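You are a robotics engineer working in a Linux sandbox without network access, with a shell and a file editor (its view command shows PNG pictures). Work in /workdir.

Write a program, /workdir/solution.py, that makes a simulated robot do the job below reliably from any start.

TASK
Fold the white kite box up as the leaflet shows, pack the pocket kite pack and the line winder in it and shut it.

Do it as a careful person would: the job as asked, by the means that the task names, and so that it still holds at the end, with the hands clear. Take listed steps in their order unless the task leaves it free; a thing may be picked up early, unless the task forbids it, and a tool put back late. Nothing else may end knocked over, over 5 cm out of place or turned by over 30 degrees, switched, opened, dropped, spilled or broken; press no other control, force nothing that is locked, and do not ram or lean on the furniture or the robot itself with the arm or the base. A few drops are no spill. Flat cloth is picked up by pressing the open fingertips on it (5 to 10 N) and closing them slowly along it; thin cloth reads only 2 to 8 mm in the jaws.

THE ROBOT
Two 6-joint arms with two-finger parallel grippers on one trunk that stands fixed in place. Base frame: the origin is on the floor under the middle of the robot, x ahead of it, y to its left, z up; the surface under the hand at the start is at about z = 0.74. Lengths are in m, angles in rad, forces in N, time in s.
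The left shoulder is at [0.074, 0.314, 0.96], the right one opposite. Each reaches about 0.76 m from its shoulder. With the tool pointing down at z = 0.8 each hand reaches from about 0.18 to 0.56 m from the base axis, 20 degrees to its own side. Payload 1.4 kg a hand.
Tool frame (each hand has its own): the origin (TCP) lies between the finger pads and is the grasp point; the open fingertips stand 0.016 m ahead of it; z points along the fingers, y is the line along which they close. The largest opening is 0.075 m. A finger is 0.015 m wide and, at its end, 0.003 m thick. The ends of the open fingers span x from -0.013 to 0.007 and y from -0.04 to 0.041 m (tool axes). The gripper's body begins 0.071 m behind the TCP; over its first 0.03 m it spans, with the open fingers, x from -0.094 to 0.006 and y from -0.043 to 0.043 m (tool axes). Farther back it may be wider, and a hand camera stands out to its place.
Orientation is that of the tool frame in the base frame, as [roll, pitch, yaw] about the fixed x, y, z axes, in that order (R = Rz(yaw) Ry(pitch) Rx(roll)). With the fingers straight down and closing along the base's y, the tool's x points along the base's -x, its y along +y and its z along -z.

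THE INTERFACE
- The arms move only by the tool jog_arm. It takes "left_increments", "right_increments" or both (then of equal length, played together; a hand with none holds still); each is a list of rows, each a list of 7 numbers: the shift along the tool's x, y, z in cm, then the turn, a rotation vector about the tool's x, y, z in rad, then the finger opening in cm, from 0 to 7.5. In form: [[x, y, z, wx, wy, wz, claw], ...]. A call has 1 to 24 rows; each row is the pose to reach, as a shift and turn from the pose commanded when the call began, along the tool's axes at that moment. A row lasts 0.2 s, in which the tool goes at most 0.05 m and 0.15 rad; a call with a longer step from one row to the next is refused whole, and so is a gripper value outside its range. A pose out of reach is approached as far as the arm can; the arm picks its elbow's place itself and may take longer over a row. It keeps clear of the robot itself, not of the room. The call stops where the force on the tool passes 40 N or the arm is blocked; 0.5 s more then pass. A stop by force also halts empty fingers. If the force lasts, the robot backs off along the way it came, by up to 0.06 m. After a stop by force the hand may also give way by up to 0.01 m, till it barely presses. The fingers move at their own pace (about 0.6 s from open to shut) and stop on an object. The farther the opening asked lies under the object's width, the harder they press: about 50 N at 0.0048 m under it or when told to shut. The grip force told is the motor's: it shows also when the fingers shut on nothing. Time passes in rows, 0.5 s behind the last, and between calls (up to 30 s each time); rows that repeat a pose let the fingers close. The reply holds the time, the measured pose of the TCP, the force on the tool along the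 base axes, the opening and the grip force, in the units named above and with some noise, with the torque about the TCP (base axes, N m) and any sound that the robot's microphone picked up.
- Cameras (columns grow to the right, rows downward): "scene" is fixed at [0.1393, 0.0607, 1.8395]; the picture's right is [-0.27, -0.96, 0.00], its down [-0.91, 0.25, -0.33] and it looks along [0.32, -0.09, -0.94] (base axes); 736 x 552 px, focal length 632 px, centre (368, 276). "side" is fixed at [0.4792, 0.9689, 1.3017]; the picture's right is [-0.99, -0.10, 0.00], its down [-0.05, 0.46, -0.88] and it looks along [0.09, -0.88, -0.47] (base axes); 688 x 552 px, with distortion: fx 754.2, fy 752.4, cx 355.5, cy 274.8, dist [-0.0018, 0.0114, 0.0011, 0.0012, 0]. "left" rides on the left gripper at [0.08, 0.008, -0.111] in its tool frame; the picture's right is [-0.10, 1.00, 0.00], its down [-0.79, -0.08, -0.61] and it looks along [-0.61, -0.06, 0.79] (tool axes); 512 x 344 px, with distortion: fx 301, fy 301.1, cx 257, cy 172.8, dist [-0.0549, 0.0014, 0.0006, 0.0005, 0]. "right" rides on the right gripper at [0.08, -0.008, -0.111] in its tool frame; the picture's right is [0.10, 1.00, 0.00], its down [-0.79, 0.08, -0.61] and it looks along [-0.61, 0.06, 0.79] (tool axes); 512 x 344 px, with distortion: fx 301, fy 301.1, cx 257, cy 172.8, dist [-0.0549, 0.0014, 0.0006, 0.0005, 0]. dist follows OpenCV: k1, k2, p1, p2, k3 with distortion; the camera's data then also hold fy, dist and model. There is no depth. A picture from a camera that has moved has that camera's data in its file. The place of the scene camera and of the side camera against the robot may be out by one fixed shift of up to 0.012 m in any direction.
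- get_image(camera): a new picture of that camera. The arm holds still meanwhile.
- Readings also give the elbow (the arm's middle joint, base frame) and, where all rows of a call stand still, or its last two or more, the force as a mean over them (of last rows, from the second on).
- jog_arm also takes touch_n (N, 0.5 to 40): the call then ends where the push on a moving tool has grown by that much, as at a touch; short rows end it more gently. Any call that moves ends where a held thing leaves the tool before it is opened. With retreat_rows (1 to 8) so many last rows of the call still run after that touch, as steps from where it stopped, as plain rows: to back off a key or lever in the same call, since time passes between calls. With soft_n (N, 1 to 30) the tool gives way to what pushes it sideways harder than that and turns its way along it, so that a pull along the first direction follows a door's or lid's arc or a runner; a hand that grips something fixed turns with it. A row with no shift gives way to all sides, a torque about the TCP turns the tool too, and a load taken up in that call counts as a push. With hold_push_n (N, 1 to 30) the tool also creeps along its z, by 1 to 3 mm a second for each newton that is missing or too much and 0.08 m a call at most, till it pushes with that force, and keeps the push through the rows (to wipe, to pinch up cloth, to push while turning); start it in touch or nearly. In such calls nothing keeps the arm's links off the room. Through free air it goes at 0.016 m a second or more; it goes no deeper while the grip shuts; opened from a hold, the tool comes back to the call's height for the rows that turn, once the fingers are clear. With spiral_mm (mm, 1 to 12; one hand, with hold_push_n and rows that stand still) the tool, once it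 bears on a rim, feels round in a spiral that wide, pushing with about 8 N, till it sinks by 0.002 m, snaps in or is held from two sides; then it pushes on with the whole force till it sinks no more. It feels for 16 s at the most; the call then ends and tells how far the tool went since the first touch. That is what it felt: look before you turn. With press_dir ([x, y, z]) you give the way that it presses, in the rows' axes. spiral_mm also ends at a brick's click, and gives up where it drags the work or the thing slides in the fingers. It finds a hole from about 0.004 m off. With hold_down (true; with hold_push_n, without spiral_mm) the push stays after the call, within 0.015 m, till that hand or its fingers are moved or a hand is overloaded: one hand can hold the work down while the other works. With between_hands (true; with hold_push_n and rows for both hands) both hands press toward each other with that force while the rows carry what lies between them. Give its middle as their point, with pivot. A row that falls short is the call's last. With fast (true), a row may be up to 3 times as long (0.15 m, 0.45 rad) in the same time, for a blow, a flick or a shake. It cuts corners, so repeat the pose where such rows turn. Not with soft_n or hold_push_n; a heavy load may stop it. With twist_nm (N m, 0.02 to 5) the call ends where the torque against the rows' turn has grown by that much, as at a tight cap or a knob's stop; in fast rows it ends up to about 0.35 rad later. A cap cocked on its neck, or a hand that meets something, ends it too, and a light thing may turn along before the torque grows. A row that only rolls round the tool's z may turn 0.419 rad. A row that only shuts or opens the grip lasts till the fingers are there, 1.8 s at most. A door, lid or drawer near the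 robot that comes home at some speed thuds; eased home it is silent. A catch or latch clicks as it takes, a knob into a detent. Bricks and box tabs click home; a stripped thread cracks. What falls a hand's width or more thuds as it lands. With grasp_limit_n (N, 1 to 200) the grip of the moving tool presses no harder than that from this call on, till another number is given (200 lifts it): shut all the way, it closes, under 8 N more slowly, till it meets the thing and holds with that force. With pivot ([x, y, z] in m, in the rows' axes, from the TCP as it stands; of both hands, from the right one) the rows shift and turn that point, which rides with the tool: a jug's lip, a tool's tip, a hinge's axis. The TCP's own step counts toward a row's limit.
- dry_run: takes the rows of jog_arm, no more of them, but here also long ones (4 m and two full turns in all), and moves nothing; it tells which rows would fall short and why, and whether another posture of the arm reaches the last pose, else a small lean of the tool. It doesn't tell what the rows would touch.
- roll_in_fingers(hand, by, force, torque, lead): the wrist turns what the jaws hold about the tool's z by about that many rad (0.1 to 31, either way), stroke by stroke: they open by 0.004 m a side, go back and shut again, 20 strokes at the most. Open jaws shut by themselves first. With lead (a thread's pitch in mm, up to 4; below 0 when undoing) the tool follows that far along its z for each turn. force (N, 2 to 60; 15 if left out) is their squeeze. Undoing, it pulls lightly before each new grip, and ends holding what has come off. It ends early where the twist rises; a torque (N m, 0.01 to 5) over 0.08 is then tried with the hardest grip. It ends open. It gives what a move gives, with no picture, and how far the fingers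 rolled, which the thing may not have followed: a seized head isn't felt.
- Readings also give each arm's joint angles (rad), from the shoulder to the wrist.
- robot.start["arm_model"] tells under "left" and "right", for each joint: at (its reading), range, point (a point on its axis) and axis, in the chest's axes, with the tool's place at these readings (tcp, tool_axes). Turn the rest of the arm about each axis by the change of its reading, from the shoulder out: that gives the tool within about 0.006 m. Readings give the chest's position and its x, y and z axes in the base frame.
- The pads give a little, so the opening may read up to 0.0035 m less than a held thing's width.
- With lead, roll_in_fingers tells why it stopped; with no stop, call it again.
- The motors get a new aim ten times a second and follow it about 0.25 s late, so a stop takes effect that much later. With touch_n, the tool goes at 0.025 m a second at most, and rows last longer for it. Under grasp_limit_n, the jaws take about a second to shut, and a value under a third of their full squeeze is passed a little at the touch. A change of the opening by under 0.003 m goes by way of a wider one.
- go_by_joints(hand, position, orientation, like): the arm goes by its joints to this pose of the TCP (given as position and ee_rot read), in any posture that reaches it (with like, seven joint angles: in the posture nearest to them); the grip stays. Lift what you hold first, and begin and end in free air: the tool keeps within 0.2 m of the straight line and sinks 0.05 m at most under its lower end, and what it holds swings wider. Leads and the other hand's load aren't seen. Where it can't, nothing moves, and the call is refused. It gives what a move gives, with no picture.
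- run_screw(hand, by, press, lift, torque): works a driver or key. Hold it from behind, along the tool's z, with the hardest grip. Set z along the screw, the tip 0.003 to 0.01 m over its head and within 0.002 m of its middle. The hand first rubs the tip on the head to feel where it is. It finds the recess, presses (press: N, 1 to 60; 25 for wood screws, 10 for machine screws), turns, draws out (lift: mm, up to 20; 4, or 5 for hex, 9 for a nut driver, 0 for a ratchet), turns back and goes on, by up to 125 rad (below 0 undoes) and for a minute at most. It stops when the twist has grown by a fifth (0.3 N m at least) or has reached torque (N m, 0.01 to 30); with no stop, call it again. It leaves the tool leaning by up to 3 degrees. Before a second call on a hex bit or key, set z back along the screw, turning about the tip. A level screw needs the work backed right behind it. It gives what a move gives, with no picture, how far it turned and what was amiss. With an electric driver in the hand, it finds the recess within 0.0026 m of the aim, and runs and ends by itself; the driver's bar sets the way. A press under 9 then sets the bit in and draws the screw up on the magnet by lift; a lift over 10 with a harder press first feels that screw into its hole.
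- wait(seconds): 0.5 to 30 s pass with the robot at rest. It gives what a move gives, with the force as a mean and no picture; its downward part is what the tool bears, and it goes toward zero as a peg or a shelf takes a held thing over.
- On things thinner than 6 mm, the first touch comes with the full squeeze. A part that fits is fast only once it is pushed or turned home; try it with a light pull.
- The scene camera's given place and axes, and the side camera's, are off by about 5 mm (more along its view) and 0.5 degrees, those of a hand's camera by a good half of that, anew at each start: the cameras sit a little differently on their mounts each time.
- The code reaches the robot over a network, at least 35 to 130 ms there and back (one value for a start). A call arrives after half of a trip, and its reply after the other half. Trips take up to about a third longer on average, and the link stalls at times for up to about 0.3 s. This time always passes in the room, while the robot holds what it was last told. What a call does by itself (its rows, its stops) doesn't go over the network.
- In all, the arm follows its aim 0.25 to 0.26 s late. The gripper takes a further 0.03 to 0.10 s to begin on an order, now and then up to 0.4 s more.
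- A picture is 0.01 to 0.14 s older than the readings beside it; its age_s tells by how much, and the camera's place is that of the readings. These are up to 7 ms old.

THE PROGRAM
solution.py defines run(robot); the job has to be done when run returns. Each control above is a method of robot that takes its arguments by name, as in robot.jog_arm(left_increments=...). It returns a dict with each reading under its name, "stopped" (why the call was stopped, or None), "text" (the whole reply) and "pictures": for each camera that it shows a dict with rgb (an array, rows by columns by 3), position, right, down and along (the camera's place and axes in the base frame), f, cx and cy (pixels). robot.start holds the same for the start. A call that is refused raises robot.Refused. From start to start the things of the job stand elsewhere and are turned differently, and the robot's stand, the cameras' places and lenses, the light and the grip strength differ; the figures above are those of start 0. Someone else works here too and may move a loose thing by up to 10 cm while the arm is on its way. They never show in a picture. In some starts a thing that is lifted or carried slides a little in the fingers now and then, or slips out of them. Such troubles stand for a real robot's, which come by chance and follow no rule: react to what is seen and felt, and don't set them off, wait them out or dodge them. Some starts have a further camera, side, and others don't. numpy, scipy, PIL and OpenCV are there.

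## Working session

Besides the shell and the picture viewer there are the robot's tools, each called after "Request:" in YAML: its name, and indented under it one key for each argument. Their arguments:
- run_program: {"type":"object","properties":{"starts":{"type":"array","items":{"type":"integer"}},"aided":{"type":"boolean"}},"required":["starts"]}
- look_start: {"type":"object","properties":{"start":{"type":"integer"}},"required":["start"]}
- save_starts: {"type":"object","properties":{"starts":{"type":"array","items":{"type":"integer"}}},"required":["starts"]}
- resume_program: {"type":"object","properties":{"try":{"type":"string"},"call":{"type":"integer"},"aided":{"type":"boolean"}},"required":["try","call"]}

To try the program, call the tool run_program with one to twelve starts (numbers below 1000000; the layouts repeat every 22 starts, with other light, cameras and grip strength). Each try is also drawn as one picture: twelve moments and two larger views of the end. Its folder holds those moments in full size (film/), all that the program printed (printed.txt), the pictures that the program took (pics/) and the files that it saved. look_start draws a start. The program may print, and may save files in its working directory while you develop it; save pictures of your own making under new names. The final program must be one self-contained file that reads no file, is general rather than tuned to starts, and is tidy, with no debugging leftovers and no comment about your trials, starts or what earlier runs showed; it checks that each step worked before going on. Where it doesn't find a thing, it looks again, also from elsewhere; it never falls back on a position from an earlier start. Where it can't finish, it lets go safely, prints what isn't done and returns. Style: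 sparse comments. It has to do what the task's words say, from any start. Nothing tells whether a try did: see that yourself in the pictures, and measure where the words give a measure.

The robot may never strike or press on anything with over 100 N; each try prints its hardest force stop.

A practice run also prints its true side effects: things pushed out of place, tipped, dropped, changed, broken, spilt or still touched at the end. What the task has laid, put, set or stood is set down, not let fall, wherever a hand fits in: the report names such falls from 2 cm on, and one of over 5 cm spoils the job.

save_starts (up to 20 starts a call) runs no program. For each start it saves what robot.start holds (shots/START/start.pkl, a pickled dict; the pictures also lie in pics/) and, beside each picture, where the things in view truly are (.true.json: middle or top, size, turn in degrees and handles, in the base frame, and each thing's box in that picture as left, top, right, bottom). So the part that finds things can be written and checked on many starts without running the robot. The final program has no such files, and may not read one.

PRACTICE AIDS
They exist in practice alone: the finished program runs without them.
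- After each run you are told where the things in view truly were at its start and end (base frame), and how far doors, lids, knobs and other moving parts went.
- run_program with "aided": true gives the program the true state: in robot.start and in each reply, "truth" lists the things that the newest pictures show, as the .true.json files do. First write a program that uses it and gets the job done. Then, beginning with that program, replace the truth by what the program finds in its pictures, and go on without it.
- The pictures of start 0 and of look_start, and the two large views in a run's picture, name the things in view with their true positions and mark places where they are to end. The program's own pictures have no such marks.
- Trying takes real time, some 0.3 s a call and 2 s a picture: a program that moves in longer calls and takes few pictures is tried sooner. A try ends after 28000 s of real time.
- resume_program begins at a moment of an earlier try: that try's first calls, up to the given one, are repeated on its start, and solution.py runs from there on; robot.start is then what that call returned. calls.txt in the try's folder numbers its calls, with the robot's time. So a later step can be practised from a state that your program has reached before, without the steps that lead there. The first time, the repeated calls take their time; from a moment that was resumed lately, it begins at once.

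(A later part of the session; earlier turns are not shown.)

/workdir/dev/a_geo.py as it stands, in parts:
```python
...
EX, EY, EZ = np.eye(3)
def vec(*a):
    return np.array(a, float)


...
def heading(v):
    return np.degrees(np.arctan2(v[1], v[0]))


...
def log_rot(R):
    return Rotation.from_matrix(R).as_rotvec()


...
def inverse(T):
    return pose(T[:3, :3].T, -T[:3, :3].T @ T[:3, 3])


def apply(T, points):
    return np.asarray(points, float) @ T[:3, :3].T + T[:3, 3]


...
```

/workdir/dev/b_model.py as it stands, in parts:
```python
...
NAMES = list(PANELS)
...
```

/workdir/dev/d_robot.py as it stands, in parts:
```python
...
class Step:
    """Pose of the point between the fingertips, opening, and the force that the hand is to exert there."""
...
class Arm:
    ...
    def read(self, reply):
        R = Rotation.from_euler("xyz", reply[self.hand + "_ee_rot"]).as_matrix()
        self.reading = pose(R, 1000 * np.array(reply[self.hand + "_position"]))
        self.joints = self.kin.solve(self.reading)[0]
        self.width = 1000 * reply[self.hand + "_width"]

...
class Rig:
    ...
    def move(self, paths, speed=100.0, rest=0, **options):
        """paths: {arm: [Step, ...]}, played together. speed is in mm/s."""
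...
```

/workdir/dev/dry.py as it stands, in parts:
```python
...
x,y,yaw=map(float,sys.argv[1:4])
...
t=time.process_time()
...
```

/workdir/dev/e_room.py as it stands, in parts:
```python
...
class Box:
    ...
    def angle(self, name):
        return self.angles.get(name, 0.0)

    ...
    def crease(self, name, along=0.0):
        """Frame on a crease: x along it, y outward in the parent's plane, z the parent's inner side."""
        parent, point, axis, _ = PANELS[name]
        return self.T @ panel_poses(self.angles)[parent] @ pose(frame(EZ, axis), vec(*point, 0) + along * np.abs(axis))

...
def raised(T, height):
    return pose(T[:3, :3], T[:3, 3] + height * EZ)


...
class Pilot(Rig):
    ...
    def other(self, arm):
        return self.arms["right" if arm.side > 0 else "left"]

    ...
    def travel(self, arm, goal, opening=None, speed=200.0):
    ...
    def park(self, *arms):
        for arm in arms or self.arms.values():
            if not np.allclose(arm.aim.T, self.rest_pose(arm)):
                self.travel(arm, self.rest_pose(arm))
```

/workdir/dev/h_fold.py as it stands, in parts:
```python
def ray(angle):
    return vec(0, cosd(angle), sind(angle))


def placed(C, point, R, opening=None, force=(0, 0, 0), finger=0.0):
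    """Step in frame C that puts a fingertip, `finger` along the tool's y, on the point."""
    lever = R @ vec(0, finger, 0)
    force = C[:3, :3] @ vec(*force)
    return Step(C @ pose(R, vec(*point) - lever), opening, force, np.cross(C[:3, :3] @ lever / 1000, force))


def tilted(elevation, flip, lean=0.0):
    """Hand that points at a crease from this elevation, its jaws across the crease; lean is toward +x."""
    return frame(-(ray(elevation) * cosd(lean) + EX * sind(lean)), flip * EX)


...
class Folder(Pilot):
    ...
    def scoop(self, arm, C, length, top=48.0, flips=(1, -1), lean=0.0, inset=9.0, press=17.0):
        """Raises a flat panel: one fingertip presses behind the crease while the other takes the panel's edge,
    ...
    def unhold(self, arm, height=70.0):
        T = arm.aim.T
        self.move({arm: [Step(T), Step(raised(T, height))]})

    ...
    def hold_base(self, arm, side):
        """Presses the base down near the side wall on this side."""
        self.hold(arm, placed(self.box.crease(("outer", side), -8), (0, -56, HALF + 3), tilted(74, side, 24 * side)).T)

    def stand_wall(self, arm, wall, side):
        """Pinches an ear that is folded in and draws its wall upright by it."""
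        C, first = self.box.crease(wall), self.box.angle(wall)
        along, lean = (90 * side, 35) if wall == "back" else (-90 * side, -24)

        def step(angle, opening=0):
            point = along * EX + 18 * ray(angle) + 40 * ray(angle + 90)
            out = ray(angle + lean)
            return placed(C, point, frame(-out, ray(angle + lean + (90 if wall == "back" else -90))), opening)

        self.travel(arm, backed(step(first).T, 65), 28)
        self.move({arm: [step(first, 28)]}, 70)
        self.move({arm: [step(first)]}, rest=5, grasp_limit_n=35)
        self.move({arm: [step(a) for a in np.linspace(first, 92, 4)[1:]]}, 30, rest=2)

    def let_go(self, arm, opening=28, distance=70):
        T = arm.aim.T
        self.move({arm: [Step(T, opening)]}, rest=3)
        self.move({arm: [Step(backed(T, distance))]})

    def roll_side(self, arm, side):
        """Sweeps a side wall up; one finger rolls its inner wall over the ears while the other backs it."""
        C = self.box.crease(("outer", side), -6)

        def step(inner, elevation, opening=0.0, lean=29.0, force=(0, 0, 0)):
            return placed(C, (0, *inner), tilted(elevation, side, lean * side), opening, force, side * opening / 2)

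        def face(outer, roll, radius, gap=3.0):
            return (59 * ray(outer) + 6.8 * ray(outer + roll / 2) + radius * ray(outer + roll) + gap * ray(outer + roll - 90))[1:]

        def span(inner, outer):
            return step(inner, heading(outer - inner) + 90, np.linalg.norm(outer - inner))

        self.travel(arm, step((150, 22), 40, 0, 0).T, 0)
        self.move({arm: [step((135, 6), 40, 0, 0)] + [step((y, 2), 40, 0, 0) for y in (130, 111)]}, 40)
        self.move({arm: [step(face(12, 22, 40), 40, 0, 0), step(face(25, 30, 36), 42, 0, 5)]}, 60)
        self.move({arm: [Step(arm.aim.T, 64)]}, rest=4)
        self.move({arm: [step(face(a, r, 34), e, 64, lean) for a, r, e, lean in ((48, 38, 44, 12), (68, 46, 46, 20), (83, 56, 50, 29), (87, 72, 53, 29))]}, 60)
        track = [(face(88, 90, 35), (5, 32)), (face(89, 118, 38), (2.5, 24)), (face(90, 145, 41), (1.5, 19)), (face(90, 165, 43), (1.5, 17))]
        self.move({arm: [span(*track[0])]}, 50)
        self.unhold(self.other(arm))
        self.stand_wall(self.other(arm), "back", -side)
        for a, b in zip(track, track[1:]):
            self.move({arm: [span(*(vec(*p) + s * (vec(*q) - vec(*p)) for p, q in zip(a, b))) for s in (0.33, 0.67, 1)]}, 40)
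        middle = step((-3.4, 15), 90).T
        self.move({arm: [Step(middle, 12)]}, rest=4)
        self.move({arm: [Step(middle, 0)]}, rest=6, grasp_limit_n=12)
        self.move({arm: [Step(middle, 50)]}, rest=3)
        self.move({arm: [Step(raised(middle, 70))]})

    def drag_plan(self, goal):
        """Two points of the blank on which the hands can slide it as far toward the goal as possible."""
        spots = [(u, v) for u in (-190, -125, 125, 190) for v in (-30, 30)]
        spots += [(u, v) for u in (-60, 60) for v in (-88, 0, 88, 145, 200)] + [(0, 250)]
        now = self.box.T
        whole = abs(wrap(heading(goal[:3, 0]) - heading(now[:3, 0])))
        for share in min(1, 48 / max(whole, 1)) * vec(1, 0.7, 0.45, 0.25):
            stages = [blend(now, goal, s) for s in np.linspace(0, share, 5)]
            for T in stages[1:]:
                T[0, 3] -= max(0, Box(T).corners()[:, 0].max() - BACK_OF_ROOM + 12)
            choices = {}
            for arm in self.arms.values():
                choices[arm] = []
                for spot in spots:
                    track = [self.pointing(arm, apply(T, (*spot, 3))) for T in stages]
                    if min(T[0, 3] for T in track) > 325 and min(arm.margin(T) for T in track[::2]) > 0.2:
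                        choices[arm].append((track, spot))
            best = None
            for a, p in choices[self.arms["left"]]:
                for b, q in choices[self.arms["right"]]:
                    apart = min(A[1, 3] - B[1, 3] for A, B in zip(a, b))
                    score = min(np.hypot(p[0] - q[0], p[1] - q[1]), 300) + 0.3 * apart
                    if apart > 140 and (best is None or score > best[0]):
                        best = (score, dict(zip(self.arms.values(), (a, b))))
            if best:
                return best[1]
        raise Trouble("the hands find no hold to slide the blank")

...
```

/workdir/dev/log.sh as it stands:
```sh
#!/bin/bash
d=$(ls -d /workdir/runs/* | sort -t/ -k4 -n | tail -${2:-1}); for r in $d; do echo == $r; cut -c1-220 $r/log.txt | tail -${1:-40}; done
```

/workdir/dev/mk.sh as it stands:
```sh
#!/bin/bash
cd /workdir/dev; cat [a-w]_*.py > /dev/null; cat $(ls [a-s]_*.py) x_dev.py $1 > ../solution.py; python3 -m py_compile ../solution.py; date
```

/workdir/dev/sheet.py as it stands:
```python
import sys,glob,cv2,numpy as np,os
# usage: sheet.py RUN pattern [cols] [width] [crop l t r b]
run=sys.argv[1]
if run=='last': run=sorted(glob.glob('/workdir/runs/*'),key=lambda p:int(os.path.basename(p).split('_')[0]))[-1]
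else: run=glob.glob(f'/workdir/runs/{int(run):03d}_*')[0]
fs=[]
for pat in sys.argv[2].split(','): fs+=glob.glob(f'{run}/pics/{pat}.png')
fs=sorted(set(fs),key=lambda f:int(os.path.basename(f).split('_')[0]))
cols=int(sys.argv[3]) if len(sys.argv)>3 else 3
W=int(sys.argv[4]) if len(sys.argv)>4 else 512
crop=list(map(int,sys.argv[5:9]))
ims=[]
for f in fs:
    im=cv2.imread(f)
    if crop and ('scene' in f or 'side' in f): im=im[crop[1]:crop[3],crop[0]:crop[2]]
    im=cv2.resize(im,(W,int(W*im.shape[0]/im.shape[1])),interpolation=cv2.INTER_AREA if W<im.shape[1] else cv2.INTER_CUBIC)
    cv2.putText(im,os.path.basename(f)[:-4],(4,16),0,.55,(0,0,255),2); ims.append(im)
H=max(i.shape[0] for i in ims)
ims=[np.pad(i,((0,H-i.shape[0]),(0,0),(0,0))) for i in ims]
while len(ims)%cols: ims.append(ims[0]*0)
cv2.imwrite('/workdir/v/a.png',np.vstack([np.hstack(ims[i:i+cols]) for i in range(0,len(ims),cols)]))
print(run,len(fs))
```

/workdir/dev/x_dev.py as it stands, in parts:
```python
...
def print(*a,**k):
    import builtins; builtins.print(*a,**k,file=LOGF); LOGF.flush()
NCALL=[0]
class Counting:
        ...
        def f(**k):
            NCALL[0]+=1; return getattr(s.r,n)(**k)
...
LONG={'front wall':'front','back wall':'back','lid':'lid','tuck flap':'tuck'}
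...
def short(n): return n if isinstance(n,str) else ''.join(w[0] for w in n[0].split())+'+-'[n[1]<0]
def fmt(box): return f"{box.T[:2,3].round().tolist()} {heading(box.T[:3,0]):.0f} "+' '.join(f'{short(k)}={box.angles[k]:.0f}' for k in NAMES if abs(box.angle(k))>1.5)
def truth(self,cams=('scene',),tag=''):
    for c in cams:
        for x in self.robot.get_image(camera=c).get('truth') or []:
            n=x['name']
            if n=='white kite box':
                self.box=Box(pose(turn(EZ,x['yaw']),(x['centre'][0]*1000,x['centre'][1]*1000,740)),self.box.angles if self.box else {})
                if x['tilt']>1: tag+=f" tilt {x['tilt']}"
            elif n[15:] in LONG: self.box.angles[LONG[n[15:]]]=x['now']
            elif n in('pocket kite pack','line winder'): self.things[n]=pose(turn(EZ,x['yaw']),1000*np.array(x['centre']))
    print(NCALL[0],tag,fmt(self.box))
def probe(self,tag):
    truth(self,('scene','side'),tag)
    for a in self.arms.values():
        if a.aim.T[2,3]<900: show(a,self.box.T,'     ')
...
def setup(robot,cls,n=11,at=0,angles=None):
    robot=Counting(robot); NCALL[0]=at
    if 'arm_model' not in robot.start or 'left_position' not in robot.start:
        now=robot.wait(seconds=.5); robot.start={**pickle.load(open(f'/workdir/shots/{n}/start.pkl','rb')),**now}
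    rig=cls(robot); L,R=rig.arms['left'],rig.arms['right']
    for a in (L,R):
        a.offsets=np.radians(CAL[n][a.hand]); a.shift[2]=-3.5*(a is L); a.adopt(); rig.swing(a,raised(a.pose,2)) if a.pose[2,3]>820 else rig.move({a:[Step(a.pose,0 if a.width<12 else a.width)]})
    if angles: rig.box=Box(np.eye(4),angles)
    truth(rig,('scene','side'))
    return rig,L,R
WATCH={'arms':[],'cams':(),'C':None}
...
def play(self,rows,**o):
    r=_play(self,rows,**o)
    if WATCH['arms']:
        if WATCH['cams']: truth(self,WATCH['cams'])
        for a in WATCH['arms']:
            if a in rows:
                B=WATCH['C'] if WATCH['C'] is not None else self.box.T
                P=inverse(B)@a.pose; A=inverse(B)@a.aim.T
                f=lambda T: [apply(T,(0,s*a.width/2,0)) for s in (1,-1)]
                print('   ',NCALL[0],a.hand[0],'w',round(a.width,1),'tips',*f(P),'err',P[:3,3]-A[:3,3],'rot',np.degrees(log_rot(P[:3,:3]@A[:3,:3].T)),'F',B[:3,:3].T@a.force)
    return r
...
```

Request:
resume_program:
  try: "041_start11"
  call: 293
  aided: true

```text
start 11: the program crashed; ended at 504 s after 1 calls; force stops 0; side effects: gift box left front ear is still touched; gift box left back ear is still touched; gift box right side is still touched; gift box right inner is still touched; picture: runs/042_start11/film.png
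truly, at the start (base frame, m): white kite box middle [0.427, 0.127, 0.741], turned -88.0 degrees; pocket kite pack middle [0.482, 0.465, 0.749], turned -140.0 degrees; white kite box inside top [0.431, 0.127, 0.743], turned -88.0 degrees; line winder middle [0.51, -0.203, 0.748], turned 90.0 degrees; white kite box left inner wall middle [0.419, 0.315, 0.741], turned to 0.0 degrees (shut 90.0, open 0.0); white kite box left wall top middle [0.421, 0.282, 0.741], turned to 0.0 degrees (shut 90.0, open 0.0); white kite box left front ear middle [0.338, 0.238, 0.741], turned to -0.0 degrees (shut 90.0, open 0.0); white kite box left outer wall middle [0.422, 0.25, 0.741], turned to -0.0 degrees (shut 90.0, open 0.0); white kite box right inner wall middle [0.435, -0.061, 0.741], turned to 0.0 degrees (shut 90.0, open 0.0)
truly, at the end (base frame, m): white kite box middle [0.4, 0.007, 0.742], turned -90.0 degrees; pocket kite pack middle [0.482, 0.465, 0.749], turned -140.0 degrees; white kite box inside top [0.404, 0.007, 0.743], turned -90.0 degrees; line winder middle [0.506, -0.227, 0.748], turned 104.0 degrees; white kite box right outer wall middle [0.4, -0.086, 0.771], turned to 90.0 degrees (shut 90.0, open 0.0); white kite box right inner wall middle [0.4, -0.08, 0.774], turned to 110.4 degrees (shut 90.0, open 0.0); white kite box right front ear middle [0.366, -0.083, 0.771], turned to 89.6 degrees (shut 90.0, open 0.0); white kite box left back ear middle [0.431, 0.097, 0.769], turned to 89.3 degrees (shut 90.0, open 0.0); white kite box right wall top middle [0.4, -0.083, 0.802], turned to 69.6 degrees (shut 90.0, open 0.0); white kite box left front ear middle [0.366, 0.097, 0.772], turned to 88.8 degrees (shut 90.0, open 0.0); white kite box right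 back ear middle [0.431, -0.083, 0.769], turned to 89.6 degrees (shut 90.0, open 0.0); white kite box left outer wall middle [0.4, 0.13, 0.742], turned to 0.0 degrees (shut 90.0, open 0.0); white kite box left wall top middle [0.4, 0.163, 0.742], turned to -0.0 degrees (shut 90.0, open 0.0); white kite box left lid wing middle [0.454, 0.111, 0.856], turned to 0.1 degrees (shut 90.0, open 0.0); white kite box left inner wall middle [0.4, 0.195, 0.742], turned to 0.0 degrees (shut 90.0, open 0.0); white kite box front wall middle [0.341, 0.007, 0.771], turned to 85.6 degrees (shut 90.0, open 0.0)
truly, parts that move: white kite box left inner wall turns from 90 (shut) to 0 (open) degrees: 0 at the start, 0 to 0 on the way, 0 at the end; white kite box left wall top turns from 90 (shut) to 0 (open) degrees: 0 at the start, 0 to 0 on the way, -0 at the end; white kite box left front ear turns from 90 (shut) to 0 (open) degrees: -0 at the start, -0 to 89.4 on the way, 88.8 at the end; white kite box left outer wall turns from 90 (shut) to 0 (open) degrees: -0 at the start, -0 to 0.1 on the way, 0 at the end; white kite box right inner wall turns from 90 (shut) to 0 (open) degrees: 0 at the start, 0 to 110.4 on the way, 110.4 at the end; white kite box right wall top turns from 90 (shut) to 0 (open) degrees: 0.8 at the start, -0.9 to 74.7 on the way, 69.6 at the end; white kite box right front ear turns from 90 (shut) to 0 (open) degrees: 91.1 at the start, 89.5 to 95.5 on the way, 89.6 at the end; white kite box right outer wall turns from 90 (shut) to 0 (open) degrees: -0 at the start, -0 to 90.7 on the way, 90 at the end
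Traceback (most recent call last):
  File "solution.py", line 957, in run
    if 'box' in x['name']: print(c,x['name'][15:],x.get('now'),np.array(x['centre'])*1000,x.get('tilt'))
                                                                        ~^^^^^^^^^^
KeyError: 'centre'
```

```bash
cd /workdir && dev/log.sh 60 | cut -c1-170; python3 dev/sheet.py last '*left,*right' 2 800
```

```text
== /workdir/runs/042_start11
scene  None [400.   7. 742.] 0Traceback (most recent call last):
  File "/workdir/dev/sheet.py", line 18, in <module>
    H=max(i.shape[0] for i in ims)
ValueError: max() iterable argument is empty
```

View /workdir/v/a.png

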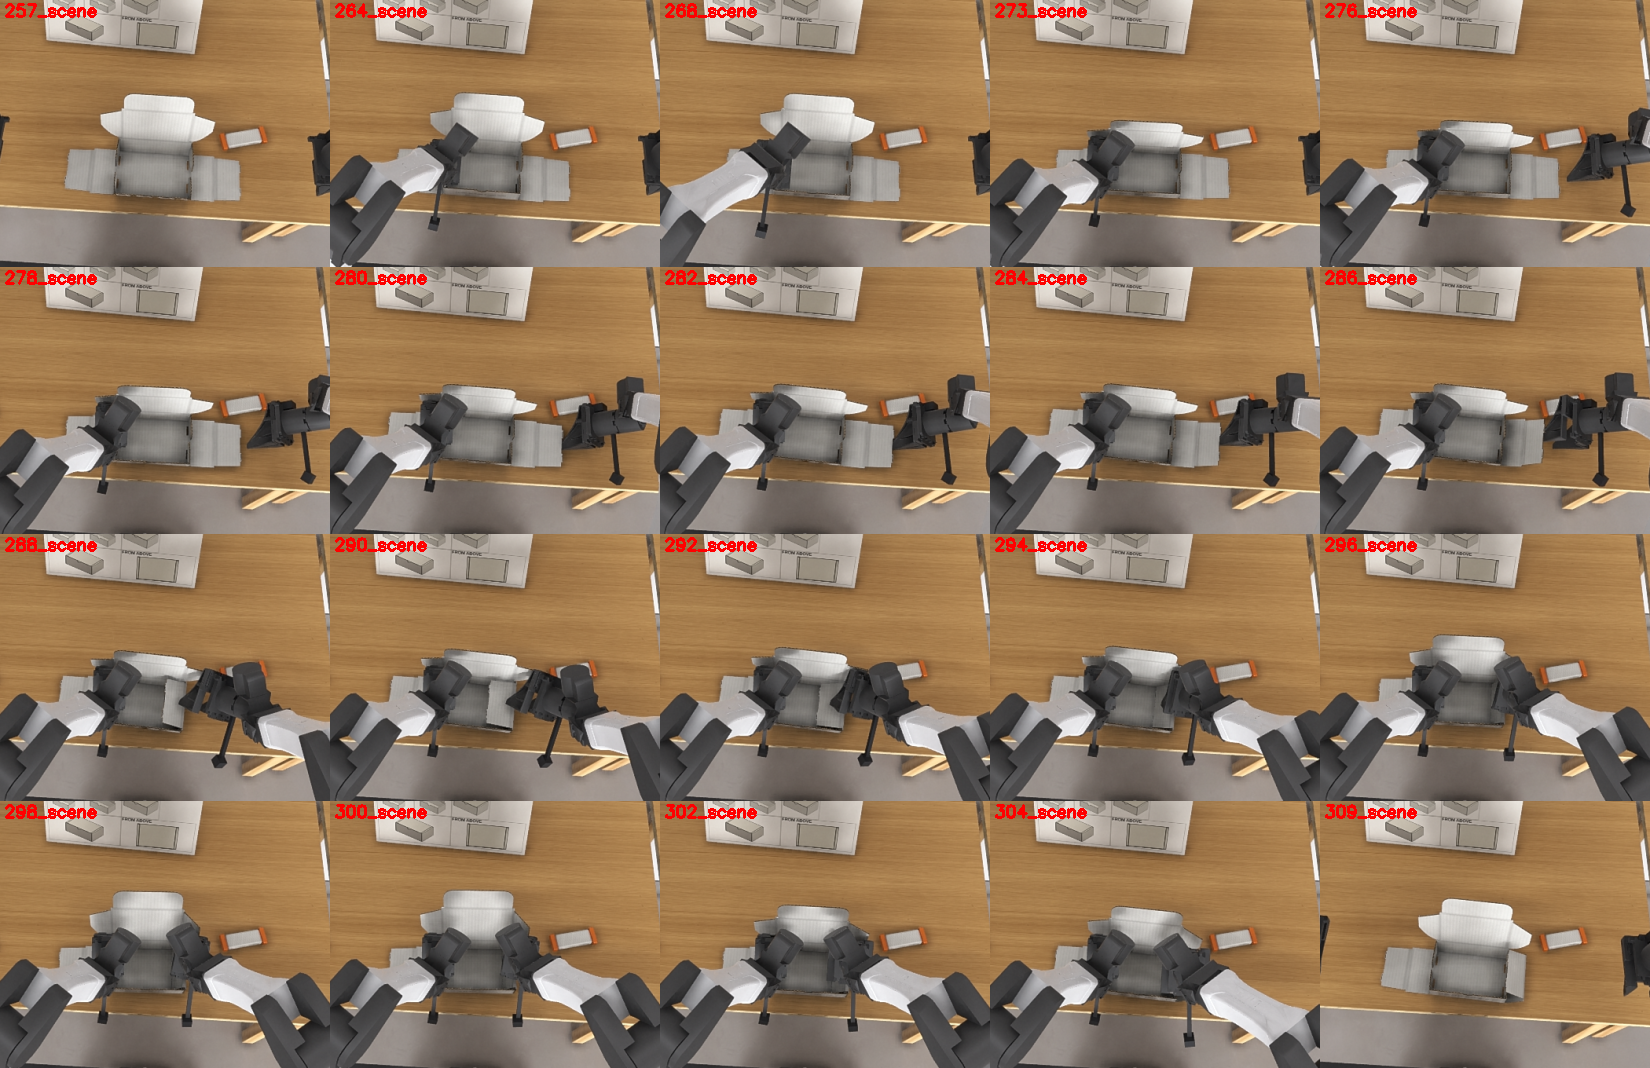

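```bash
cd /workdir && python3 - <<'EOF'
s=open('dev/h_fold.py').read()
a=s.index('    def roll_side(self'); b=s.index('    def drag_plan')
new='''    def roll_side(self, arm, side):
        """Sweeps a side wall up; one finger rolls its inner wall over the ears while the other backs it."""
        C, mate = self.box.crease(("outer", side), -6), self.other(arm)

        def step(point, elevation, opening=0.0, lean=29.0, force=(0, 0, 0)):
            return placed(C, point, tilted(elevation, side, lean * side), opening, force, side * opening / 2)

        def face(outer, top, inner, radius):
            slope = outer + top + inner
            return 59 * ray(outer) + 6.8 * ray(outer + top) + radius * ray(slope) + 3 * ray(slope - 90), ray(slope + 90)

        def push(shape, force, *hand):
            point, normal = face(*shape)
            return step(point, *hand, force=force * normal)

        def span(shape, backing):
            point, gap = face(*shape)[0], vec(0, *backing) - face(*shape)[0]
            return step(point, heading(gap[1:]) + 90, np.linalg.norm(gap))

        self.travel(arm, step((0, 150, 22), 40, 0, 0).T, 0)
        self.move({arm: [step((0, y, z), 40, 0, 0) for y, z in ((135, 6), (130, 2), (111, 2))]}, 40)
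        self.move({arm: [push((10, 5, 20, 42), 1, 40, 0, 0), push((25, 8, 22, 34), 1, 42, 0, 5)]}, 60)
        self.move({arm: [Step(arm.aim.T, 64)]}, rest=4)
        self.move({arm: [push((48, 12, 24, 26), 1.5, 44, 64, 12), push((68, 18, 24, 18), 2, 46, 64, 20),
                         push((86, 30, 24, 13), 2.5, 50, 64), push((90, 58, 22, 13), 3, 53, 64)]}, 50)
        self.unhold(mate)
        self.stand_wall(mate, "back", -side)
        self.move({arm: [push((90, top, 22, 12), 4, 55, 60) for top in (75, 90, 105)]}, 20, rest=3)
        self.move({arm: [push((90, 98, 35, 24), 2.5, 56, 52)]}, 30)
        track = [((90, 96, 50, 34), (4, 22)), ((90, 94, 65, 40), (2, 19)), ((90, 92, 78, 43), (1.5, 17))]
        for shape, backing in track:
            self.move({arm: [span(shape, backing)]}, 30)
        middle = step((0, -3.4, 15), 90).T
        self.move({arm: [Step(middle, 12)]}, rest=4)
        self.move({arm: [Step(middle, 0)]}, rest=6, grasp_limit_n=12)
        self.move({arm: [Step(middle, 50)]}, rest=3)
        self.move({arm: [Step(raised(middle, 70))]})

'''
open('dev/h_fold.py','w').write(s[:a]+new+s[b:])
EOF
cat > dev/e1.py <<'EOF'
def run(robot):
    job,L,R=setup(robot,Folder,at=253,angles={'front':86,'back':82,('front ear',1):91,('front ear',-1):88,('back ear',1):85,('back ear',-1):86})
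    s,arm=1,R
    job.hold_base(job.other(arm),-s)
    WATCH.update(arms=[arm],cams=('scene',),C=job.box.crease(('outer',s)))
    job.roll_side(arm,s); WATCH.update(arms=[])
    job.let_go(L); job.park(); job.probe('end')
EOF
python3 - <<'EOF'
s=open('/workdir/dev/x_dev.py').read()
s=s.replace("        if WATCH['cams']: truth(self,WATCH['cams'])","        if WATCH['cams'] and any(a in rows for a in WATCH['arms']): truth(self,WATCH['cams'])")
s=s.replace("'tips',*f(P),'err',P[:3,3]-A[:3,3],'rot',np.degrees(log_rot(P[:3,:3]@A[:3,:3].T)),'F',B[:3,:3].T@a.force)","'tips',*[t.round().astype(int).tolist() for t in f(P)],'err',(P[:3,3]-A[:3,3]).round().astype(int).tolist(),'F',(B[:3,:3].T@a.force).round().astype(int).tolist())")
s=s.replace("""def fmt(box): return f"{box.T[:2,3].round().tolist()} {heading(box.T[:3,0]):.0f} "+' '.join(f'{short(k)}={box.angles[k]:.0f}' for k in NAMES if abs(box.angle(k))>1.5)""",
"""LAST={}
def fmt(box):
    ch=[k for k in NAMES if abs(box.angle(k)-LAST.get(k,0))>1.4]; LAST.update({k:box.angle(k) for k in ch})
    return f"{box.T[:2,3].round().astype(int).tolist()} {heading(box.T[:3,0]):.0f} "+' '.join(f'{short(k)}={box.angles[k]:.0f}' for k in ch)""")
open('/workdir/dev/x_dev.py','w').write(s)
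EOF
dev/mk.sh e1.py; python3 dev/dry.py 400 0 -90 | grep -i -E "reach|Trouble|cpu"
```

```text
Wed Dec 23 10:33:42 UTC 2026
 cpu 1.5
```

Request:
resume_program:
  try: "040_start11"
  call: 253
  aided: true

```text
start 11: the program ran to its end; ended at 515 s after 46 calls; force stops 0; side effects: none; picture: runs/043_start11/film.png
truly, at the start (base frame, m): white kite box middle [0.427, 0.127, 0.741], turned -88.0 degrees; pocket kite pack middle [0.482, 0.465, 0.749], turned -140.0 degrees; white kite box inside top [0.431, 0.127, 0.743], turned -88.0 degrees; line winder middle [0.51, -0.203, 0.748], turned 90.0 degrees; white kite box left inner wall middle [0.419, 0.315, 0.741], turned to 0.0 degrees (shut 90.0, open 0.0); white kite box left wall top middle [0.421, 0.282, 0.741], turned to 0.0 degrees (shut 90.0, open 0.0); white kite box left front ear middle [0.338, 0.238, 0.741], turned to -0.0 degrees (shut 90.0, open 0.0); white kite box left outer wall middle [0.422, 0.25, 0.741], turned to -0.0 degrees (shut 90.0, open 0.0); white kite box right inner wall middle [0.435, -0.061, 0.741], turned to 0.0 degrees (shut 90.0, open 0.0)
truly, at the end (base frame, m): white kite box middle [0.4, 0.003, 0.741], turned -89.0 degrees; pocket kite pack middle [0.482, 0.465, 0.749], turned -140.0 degrees; white kite box inside top [0.404, 0.003, 0.743], turned -89.0 degrees; line winder middle [0.506, -0.227, 0.748], turned 104.0 degrees; white kite box left inner wall middle [0.397, 0.191, 0.742], turned to 0.0 degrees (shut 90.0, open 0.0); white kite box right wall top middle [0.402, -0.127, 0.791], turned to 43.6 degrees (shut 90.0, open 0.0); white kite box right inner wall middle [0.401, -0.099, 0.806], turned to 62.3 degrees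 (shut 90.0, open 0.0); white kite box left wall top middle [0.397, 0.159, 0.742], turned to -0.0 degrees (shut 90.0, open 0.0); white kite box left lid wing middle [0.471, 0.108, 0.855], turned to 0.1 degrees (shut 90.0, open 0.0); white kite box right lid wing middle [0.475, -0.1, 0.855], turned to -1.2 degrees (shut 90.0, open 0.0); white kite box right outer wall middle [0.401, -0.109, 0.765], turned to 51.7 degrees (shut 90.0, open 0.0); white kite box right front ear middle [0.367, -0.089, 0.772], turned to 87.5 degrees (shut 90.0, open 0.0); white kite box left outer wall middle [0.398, 0.126, 0.742], turned to 0.0 degrees (shut 90.0, open 0.0); white kite box left front ear middle [0.365, 0.093, 0.772], turned to 87.5 degrees (shut 90.0, open 0.0); white kite box right back ear middle [0.437, -0.089, 0.773], turned to 85.1 degrees (shut 90.0, open 0.0); white kite box left back ear middle [0.434, 0.095, 0.773], turned to 86.4 degrees (shut 90.0, open 0.0)
truly, parts that move: white kite box left inner wall turns from 90 (shut) to 0 (open) degrees: 0 at the start, 0 to 0 on the way, 0 at the end; white kite box left wall top turns from 90 (shut) to 0 (open) degrees: 0 at the start, 0 to 0 on the way, -0 at the end; white kite box left front ear turns from 90 (shut) to 0 (open) degrees: -0 at the start, -0 to 88.7 on the way, 87.5 at the end; white kite box left outer wall turns from 90 (shut) to 0 (open) degrees: -0 at the start, -0 to 0.1 on the way, 0 at the end; white kite box right inner wall turns from 90 (shut) to 0 (open) degrees: 0 at the start, 0 to 110.7 on the way, 62.3 at the end; white kite box right wall top turns from 90 (shut) to 0 (open) degrees: 0.8 at the start, -0.9 to 80.3 on the way, 43.6 at the end; white kite box right front ear turns from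 90 (shut) to 0 (open) degrees: 91.1 at the start, 87.5 to 99 on the way, 87.5 at the end; white kite box right outer wall turns from 90 (shut) to 0 (open) degrees: -0 at the start, -0 to 90.9 on the way, 51.7 at the end
```

```bash
cd /workdir && dev/log.sh 60 | cut -c1-170
```

```text
== /workdir/runs/043_start11
257  [400, 2] -90 front=86 back=82 fe+=91 be+=85 i+=12 fe-=88 be-=86
262  [400, 2] -90 i+=11
    262 r w 0.0 tips [8, 151, 22] [8, 151, 22] err [2, 1, 0] F [0, 0, 0]
264  [400, 2] -90 t+=3 i+=17
    264 r w 0.0 tips [6, 114, 0] [6, 114, 0] err [0, 3, -2] F [0, -1, 0]
266  [400, 2] -90 o+=24 t+=11 i+=27
    266 r w 0.0 tips [4, 84, 54] [4, 84, 54] err [-2, 3, -1] F [0, -2, 0]
268  [400, 2] -90 o+=46 t+=8 i+=22
    268 r w 64.0 tips [4, 63, 76] [5, 107, 29] err [-2, 4, -2] F [0, -1, 0]
270  [400, 2] -90 fe+=99 be+=94 o+=91 t+=61 i+=27
    270 r w 64.2 tips [6, -15, 67] [7, 36, 29] err [1, 3, -1] F [-2, -3, -5]
277  [400, 3] -89 fe+=91 be+=90 t+=71 i+=46 be-=88
    277 r w 60.4 tips [3, -17, 59] [2, 31, 23] err [-3, 1, 6] F [-2, -1, -7]
279  [400, 2] -89 o+=89 t+=73 i+=55
    279 r w 52.6 tips [2, -26, 48] [2, 17, 18] err [-4, 0, 4] F [-2, -1, -4]
281  [400, 2] -89 fe+=89 o+=87 t+=80 i+=63
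    281 r w 33.8 tips [3, -27, 36] [3, 5, 26] err [-3, 1, 4] F [-2, -2, -3]
283  [400, 4] -89 t+=76 i+=79
    283 r w 28.7 tips [2, -26, 26] [2, 2, 22] err [-4, -1, 4] F [0, -1, -1]
285  [400, 6] -90 o+=89 i+=91
    285 r w 22.1 tips [3, -21, 22] [3, 1, 22] err [-3, -2, 5] F [-1, -1, -3]
287  [400, 6] -90 t+=69 i+=107
    287 r w 12.5 tips [1, -13, 21] [1, -1, 20] err [-5, -4, 6] F [1, 1, 1]
289  [400, 7] -90 i+=111
    289 r w 8.6 tips [0, -10, 20] [0, -2, 20] err [-6, -3, 5] F [1, 1, 0]
291  [400, 6] -90 t+=65 i+=91
    291 r w 50.2 tips [2, -32, 19] [1, 19, 19] err [-5, -3, 4] F [1, 0, 0]
293  [400, 3] -89 fe+=88 be+=88 o+=52 t+=44 i+=62
    293 r w 50.2 tips [8, -28, 83] [7, 22, 83] err [2, 1, -2] F [0, 0, 0]
299 end [400, 3] -89 be+=85 be-=86
```

```bash
cd /workdir && sed -i 's/def stand_wall(self, arm, wall, side):/def stand_wall(self, arm, wall, side, end=92.0):/; s/np.linspace(first, 92, 4)/np.linspace(first, end, 4)/; s/self.stand_wall(mate, "back", -side)/self.stand_wall(mate, "back", -side, 87.5); self.probe("stood")/' dev/h_fold.py
python3 - <<'EOF'
s=open('/workdir/dev/x_dev.py').read()
s=s.replace("""            elif n[15:] in LONG: self.box.angles[LONG[n[15:]]]=x['now']
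""","""            elif n[15:] in LONG:
                k=LONG[n[15:]]; self.box.angles[k]=x['now']; seen[k]=x
""")
s=s.replace("""def truth(self,cams=('scene',),tag=''):
""","""def truth(self,cams=('scene',),tag=''):
    seen={}
""")
s=s.replace("""    print(NCALL[0],tag,fmt(self.box))
""","""    if 'back' not in seen:
        for k in ('lid',('wing',1),('wing',-1)):
            if k in seen and 'centre' in seen[k] and abs(self.box.angle('lid'))<3:
                p=apply(inverse(self.box.T),1000*np.array(seen[k]['centre'])); self.box.angles['back']=heading(p[1:]-(56.5,1.5)) if abs(self.box.angle(k))<4 else self.box.angle('back')
    print(NCALL[0],tag,fmt(self.box))
""")
open('/workdir/dev/x_dev.py','w').write(s)
EOF
dev/mk.sh e1.py; python3 dev/dry.py 400 0 -90 | grep -i -E "reach|Trouble|cpu"
```

```text
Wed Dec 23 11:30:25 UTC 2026
 cpu 1.6
```

Request:
resume_program:
  try: "040_start11"
  call: 253
  aided: true

```text
start 11: the program ran to its end; ended at 515 s after 48 calls; force stops 0; side effects: none; picture: runs/044_start11/film.png
truly, at the start (base frame, m): white kite box middle [0.427, 0.127, 0.741], turned -88.0 degrees; pocket kite pack middle [0.482, 0.465, 0.749], turned -140.0 degrees; white kite box inside top [0.431, 0.127, 0.743], turned -88.0 degrees; line winder middle [0.51, -0.203, 0.748], turned 90.0 degrees; white kite box left inner wall middle [0.419, 0.315, 0.741], turned to 0.0 degrees (shut 90.0, open 0.0); white kite box left wall top middle [0.421, 0.282, 0.741], turned to 0.0 degrees (shut 90.0, open 0.0); white kite box left front ear middle [0.338, 0.238, 0.741], turned to -0.0 degrees (shut 90.0, open 0.0); white kite box left outer wall middle [0.422, 0.25, 0.741], turned to -0.0 degrees (shut 90.0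, open 0.0); white kite box right inner wall middle [0.435, -0.061, 0.741], turned to 0.0 degrees (shut 90.0, open 0.0)
truly, at the end (base frame, m): white kite box middle [0.402, 0.003, 0.741], turned -89.0 degrees; pocket kite pack middle [0.482, 0.465, 0.749], turned -140.0 degrees; white kite box inside top [0.406, 0.004, 0.743], turned -89.0 degrees; line winder middle [0.506, -0.227, 0.748], turned 104.0 degrees; white kite box left inner wall middle [0.398, 0.192, 0.742], turned to 0.0 degrees (shut 90.0, open 0.0); white kite box right wall top middle [0.405, -0.125, 0.791], turned to 57.3 degrees (shut 90.0, open 0.0); white kite box right inner wall middle [0.404, -0.097, 0.805], turned to 48.5 degrees (shut 90.0, open 0.0); white kite box left wall top middle [0.399, 0.159, 0.742], turned to -0.0 degrees (shut 90.0, open 0.0); white kite box left lid wing middle [0.472, 0.109, 0.855], turned to 0.1 degrees (shut 90.0, open 0.0); white kite box right lid wing middle [0.477, -0.099, 0.855], turned to -0.3 degrees (shut 90.0, open 0.0); white kite box right outer wall middle [0.404, -0.108, 0.765], turned to 51.8 degrees (shut 90.0, open 0.0); white kite box right front ear middle [0.37, -0.088, 0.771], turned to 87.7 degrees (shut 90.0, open 0.0); white kite box left outer wall middle [0.399, 0.126, 0.742], turned to 0.0 degrees (shut 90.0, open 0.0); white kite box left front ear middle [0.367, 0.094, 0.771], turned to 88.0 degrees (shut 90.0, open 0.0); white kite box right back ear middle [0.44, -0.088, 0.773], turned to 85.0 degrees (shut 90.0, open 0.0); white kite box left back ear middle [0.436, 0.096, 0.773], turned to 86.4 degrees (shut 90.0, open 0.0)
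truly, parts that move: white kite box left inner wall turns from 90 (shut) to 0 (open) degrees: 0 at the start, 0 to 0 on the way, 0 at the end; white kite box left wall top turns from 90 (shut) to 0 (open) degrees: 0 at the start, 0 to 0 on the way, -0 at the end; white kite box left front ear turns from 90 (shut) to 0 (open) degrees: -0 at the start, -0 to 88.3 on the way, 88 at the end; white kite box left outer wall turns from 90 (shut) to 0 (open) degrees: -0 at the start, -0 to 0.1 on the way, 0 at the end; white kite box right inner wall turns from 90 (shut) to 0 (open) degrees: 0 at the start, 0 to 89.9 on the way, 48.5 at the end; white kite box right wall top turns from 90 (shut) to 0 (open) degrees: 0.8 at the start, -1 to 98.5 on the way, 57.3 at the end; white kite box right front ear turns from 90 (shut) to 0 (open) degrees: 91.1 at the start, 87.7 to 99.4 on the way, 87.7 at the end; white kite box right outer wall turns from 90 (shut) to 0 (open) degrees: -0 at the start, -0 to 90.9 on the way, 51.8 at the end
```

```bash
cd /workdir && dev/log.sh 32 | cut -c1-170
```

```text
== /workdir/runs/044_start11
262  [400, 2] -90 i+=10
    262 r w 0.0 tips [8, 151, 22] [8, 151, 22] err [2, 1, 0] F [-1, 0, -1]
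264  [400, 2] -90 t+=2 i+=17
    264 r w 0.0 tips [6, 115, 0] [6, 115, 0] err [0, 4, -2] F [0, -2, 1]
266  [400, 2] -90 o+=24 t+=11 i+=27
    266 r w 0.0 tips [5, 85, 53] [5, 85, 53] err [-1, 3, -1] F [0, -2, 0]
268  [400, 2] -90 o+=45 t+=8 i+=23
    268 r w 63.5 tips [5, 64, 75] [5, 107, 29] err [-1, 4, -3] F [0, -1, 0]
270  [400, 2] -90 fe+=99 be+=94 o+=91 t+=62 i+=28
    270 r w 63.7 tips [7, -16, 67] [7, 35, 29] err [1, 2, -1] F [-2, -3, -4]
277 stood [400, 2] -90 back=87 fe+=91 be+=90 t+=64 i+=26 be-=89
      l tip [-88.7  16.9  21.3] aim [-90.   17.3  21.2] F [-0.  0.  0.] w 2.3
      r tip [101.1  -7.   49.6] aim [100.8  -6.   50.1] F [-1.7  1.7 -3.9] w 63.7
279  [400, 2] -90 t+=98 i+=30
    279 r w 60.0 tips [4, -14, 53] [4, 35, 19] err [-2, 4, 1] F [-1, 0, -5]
281  [401, 1] -90 
    281 r w 52.1 tips [3, -24, 45] [4, 18, 16] err [-2, 2, 1] F [-1, -1, -3]
283  [401, 2] -89 fe+=90 i+=43
    283 r w 33.8 tips [5, -28, 35] [5, 4, 25] err [-1, 0, 3] F [-1, -1, -2]
285  [401, 3] -90 i+=58
    285 r w 26.0 tips [4, -24, 27] [4, 2, 23] err [-2, 0, 4] F [-1, -1, -3]
287  [402, 6] -89 o+=89 i+=64
    287 r w 21.6 tips [4, -23, 26] [4, -1, 25] err [-2, -4, 9] F [-3, -3, -7]
289  [402, 7] -89 t+=78 i+=90
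    289 r w 16.7 tips [1, -20, 27] [1, -3, 26] err [-5, -8, 11] F [0, 0, -3]
291  [403, 7] -89 
    291 r w 16.7 tips [1, -19, 27] [1, -3, 26] err [-5, -8, 11] F [0, 0, -3]
293  [403, 7] -89 i+=72
    293 r w 49.7 tips [1, -35, 25] [1, 15, 23] err [-5, -7, 9] F [0, 0, -2]
295  [402, 3] -89 fe+=88 be+=85 o+=52 t+=57 i+=48
    295 r w 49.7 tips [8, -29, 84] [8, 21, 83] err [2, 0, -2] F [0, 0, 0]
301 end [402, 3] -89 back=82 be-=86
```

```bash
cd /workdir && cat > dev/e1.py <<'EOF'
def run(robot):
    job,L,R=setup(robot,Folder,at=287,angles={'front':86,'back':87})
    C=job.box.crease(('outer',1),-6)
    WATCH.update(arms=[R],cams=('scene',),C=C)
    middle=placed(C,(0,-3.4,15),tilted(90,1,29)).T
    job.move({R:[Step(middle,22)]},30,rest=2)
    for lim,op in ((25,10),(45,10),(45,8),(45,0),(45,11),(45,14),(45,9),(45,25)):
        job.move({R:[Step(middle,op)]},rest=5,grasp_limit_n=lim)
EOF
python3 - <<'EOF'
s=open('/workdir/dev/x_dev.py').read()
s=s.replace("0 if a.width<12 else a.width","0 if a.width<6 else a.width")
open('/workdir/dev/x_dev.py','w').write(s)
EOF
dev/mk.sh e1.py
```

```text
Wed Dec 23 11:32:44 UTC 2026
```

Request:
resume_program:
  try: "044_start11"
  call: 287
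  aided: true

```text
start 11: the program ran to its end; ended at 522 s after 23 calls; force stops 0; side effects: gift box left back ear is still touched; picture: runs/045_start11/film.png
truly, at the start (base frame, m): white kite box middle [0.427, 0.127, 0.741], turned -88.0 degrees; pocket kite pack middle [0.482, 0.465, 0.749], turned -140.0 degrees; white kite box inside top [0.431, 0.127, 0.743], turned -88.0 degrees; line winder middle [0.51, -0.203, 0.748], turned 90.0 degrees; white kite box left inner wall middle [0.419, 0.315, 0.741], turned to 0.0 degrees (shut 90.0, open 0.0); white kite box left wall top middle [0.421, 0.282, 0.741], turned to 0.0 degrees (shut 90.0, open 0.0); white kite box left front ear middle [0.338, 0.238, 0.741], turned to -0.0 degrees (shut 90.0, open 0.0); white kite box left outer wall middle [0.422, 0.25, 0.741], turned to -0.0 degrees (shut 90.0, open 0.0); white kite box right inner wall middle [0.435, -0.061, 0.741], turned to 0.0 degrees (shut 90.0, open 0.0)
truly, at the end (base frame, m): white kite box middle [0.404, 0.006, 0.742], turned -88.0 degrees; pocket kite pack middle [0.482, 0.465, 0.749], turned -140.0 degrees; white kite box inside top [0.408, 0.006, 0.743], turned -88.0 degrees; line winder middle [0.506, -0.227, 0.748], turned 104.0 degrees; white kite box right front ear middle [0.374, -0.086, 0.771], turned to 89.5 degrees (shut 90.0, open 0.0); white kite box right outer wall middle [0.407, -0.088, 0.771], turned to 89.5 degrees (shut 90.0, open 0.0); white kite box right inner wall middle [0.407, -0.081, 0.773], turned to 97.0 degrees (shut 90.0, open 0.0); white kite box left back ear middle [0.434, 0.097, 0.771], turned to 88.4 degrees (shut 90.0, open 0.0); white kite box left front ear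 middle [0.368, 0.096, 0.772], turned to 87.3 degrees (shut 90.0, open 0.0); white kite box right wall top middle [0.407, -0.085, 0.801], turned to 82.3 degrees (shut 90.0, open 0.0); white kite box left outer wall middle [0.401, 0.129, 0.742], turned to 0.2 degrees (shut 90.0, open 0.0); white kite box left wall top middle [0.4, 0.161, 0.742], turned to -0.0 degrees (shut 90.0, open 0.0); white kite box front wall middle [0.346, 0.004, 0.771], turned to 86.1 degrees (shut 90.0, open 0.0); white kite box left lid wing middle [0.462, 0.111, 0.857], turned to 0.1 degrees (shut 90.0, open 0.0); white kite box left inner wall middle [0.399, 0.194, 0.743], turned to 0.0 degrees (shut 90.0, open 0.0); white kite box back wall middle [0.462, 0.007, 0.771], turned to 88.1 degrees (shut 90.0, open 0.0)
truly, parts that move: white kite box left inner wall turns from 90 (shut) to 0 (open) degrees: 0 at the start, 0 to 0 on the way, 0 at the end; white kite box left wall top turns from 90 (shut) to 0 (open) degrees: 0 at the start, 0 to 0 on the way, -0 at the end; white kite box left front ear turns from 90 (shut) to 0 (open) degrees: -0 at the start, -0 to 88.2 on the way, 87.3 at the end; white kite box left outer wall turns from 90 (shut) to 0 (open) degrees: -0 at the start, -0 to 0.2 on the way, 0.2 at the end; white kite box right inner wall turns from 90 (shut) to 0 (open) degrees: 0 at the start, 0 to 109.5 on the way, 97 at the end; white kite box right wall top turns from 90 (shut) to 0 (open) degrees: 0.8 at the start, -1 to 98.5 on the way, 82.3 at the end; white kite box right front ear turns from 90 (shut) to 0 (open) degrees: 91.1 at the start, 89.4 to 99.4 on the way, 89.5 at the end; white kite box right outer wall turns from 90 (shut) to 0 (open) degrees: -0 at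 the start, -0 to 90.9 on the way, 89.5 at the end
```

```bash
cd /workdir && dev/log.sh 32 | cut -c1-170
```

```text
== /workdir/runs/045_start11
291  [402, 5] -89 front=86 back=88 fe+=90 be+=89 o+=89 t+=94 i+=68 fe-=88 be-=89
293  [403, 5] -88 t+=92 i+=70
    293 r w 23.2 tips [-2, -19, 21] [-2, 4, 21] err [-2, -4, 6] F [-1, 1, -2]
295  [403, 5] -88 t+=86 i+=77
    295 r w 21.8 tips [-2, -18, 21] [-2, 4, 21] err [-2, -4, 6] F [-1, 1, -2]
297  [404, 6] -88 t+=69 i+=110
    297 r w 10.2 tips [-4, -8, 21] [-4, 2, 21] err [-4, 1, 6] F [-1, 0, -2]
299  [404, 6] -88 t+=73 i+=107
    299 r w 8.9 tips [-5, -7, 21] [-5, 2, 21] err [-5, 1, 6] F [-1, 1, -1]
301  [405, 6] -88 
    301 r w 8.6 tips [-5, -6, 20] [-5, 3, 21] err [-5, 2, 6] F [0, 1, -1]
  NOTE 302 ['heard: click, click']
303  [404, 4] -88 t+=81 i+=99
    303 r w 10.8 tips [-1, -5, 7] [-2, 5, 8] err [-2, 3, -7] F [1, 1, 2]
305  [404, 4] -88 
    305 r w 13.7 tips [-2, -6, 7] [-2, 8, 8] err [-2, 4, -7] F [1, 2, 2]
  NOTE 306 ['stopped in row 3 (right hand): the held thing left the tool; the commanded pose is now the measured one']
308  [404, 5] -88 i+=97
    308 r w 12.8 tips [3, -8, 11] [3, 5, 11] err [3, 2, -4] F [1, 0, 2]
310  [404, 6] -88 t+=82
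    310 r w 25.0 tips [3, -15, 12] [3, 10, 12] err [3, 1, -3] F [1, 0, 1]
```

```bash
cd /workdir
python3 - <<'EOF'
s=open('dev/h_fold.py').read()
a=s.index('        track = [((90, 96, 50, 34)'); b=s.index('    def drag_plan')
s=s[:a]+'''        for shape, backing in (((90, 96, 50, 34), (4, 22)), ((90, 94, 62, 39), (2, 20))):
            self.move({arm: [span(shape, backing)]}, 30)
        clicks = self.clicks
        high, low = (step((0, -3.4, z), 90).T for z in (22, 9))
        for gap in (11, 10.3, 11.7, 10.7):
            self.move({arm: [Step(high, arm.width + 3)]}, 30)
            self.move({arm: [Step(high, 0)]}, rest=5, grasp_limit_n=45)
            self.move({arm: [Step(high, 0, -4 * EZ), Step(high, gap, -4 * EZ), Step(low, gap)]}, 20, rest=2)
            if self.clicks >= clicks + 2:
                break
        latched = self.clicks >= clicks + 2
        self.move({arm: [Step(low, 26 if latched else 52)]}, rest=3)
        self.move({arm: [Step(raised(low, 80))]})
        return latched

'''+s[b:]
s=s.replace('''        self.unhold(mate)
        self.stand_wall(mate, "back", -side, 87.5); self.probe("stood")
''','''        if self.box.angle(("outer", -side)) < 30:
            self.unhold(mate)
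            self.stand_wall(mate, "back", -side, 87.5)
''')
open('dev/h_fold.py','w').write(s)
EOF
cat > dev/e1.py <<'EOF'
def run(robot):
    job,L,R=setup(robot,Folder,at=310,angles={'front':86,'back':87})
    job.move({R:[Step(raised(R.aim.T,80))]}); job.let_go(L); job.park(); job.probe('one')
    s,arm=-1,L
    print(job.scoop(arm,job.box.crease(('inner',s),-15),56.4,31,(s,),22*s)); job.probe('scooped')
    job.hold_base(job.other(arm),-s)
    WATCH.update(arms=[arm],cams=('scene',),C=job.box.crease(('outer',s)))
    print(job.roll_side(arm,s)); WATCH.update(arms=[])
    job.unhold(R); job.park(); job.probe('end')
EOF
dev/mk.sh e1.py; python3 dev/dry.py 400 0 -90 | grep -i -E "reach|Trouble|cpu"
```

```text
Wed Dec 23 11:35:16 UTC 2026
out of reach right -0.13
out of reach left -0.05
out of reach right -0.0
 cpu 1.6
```

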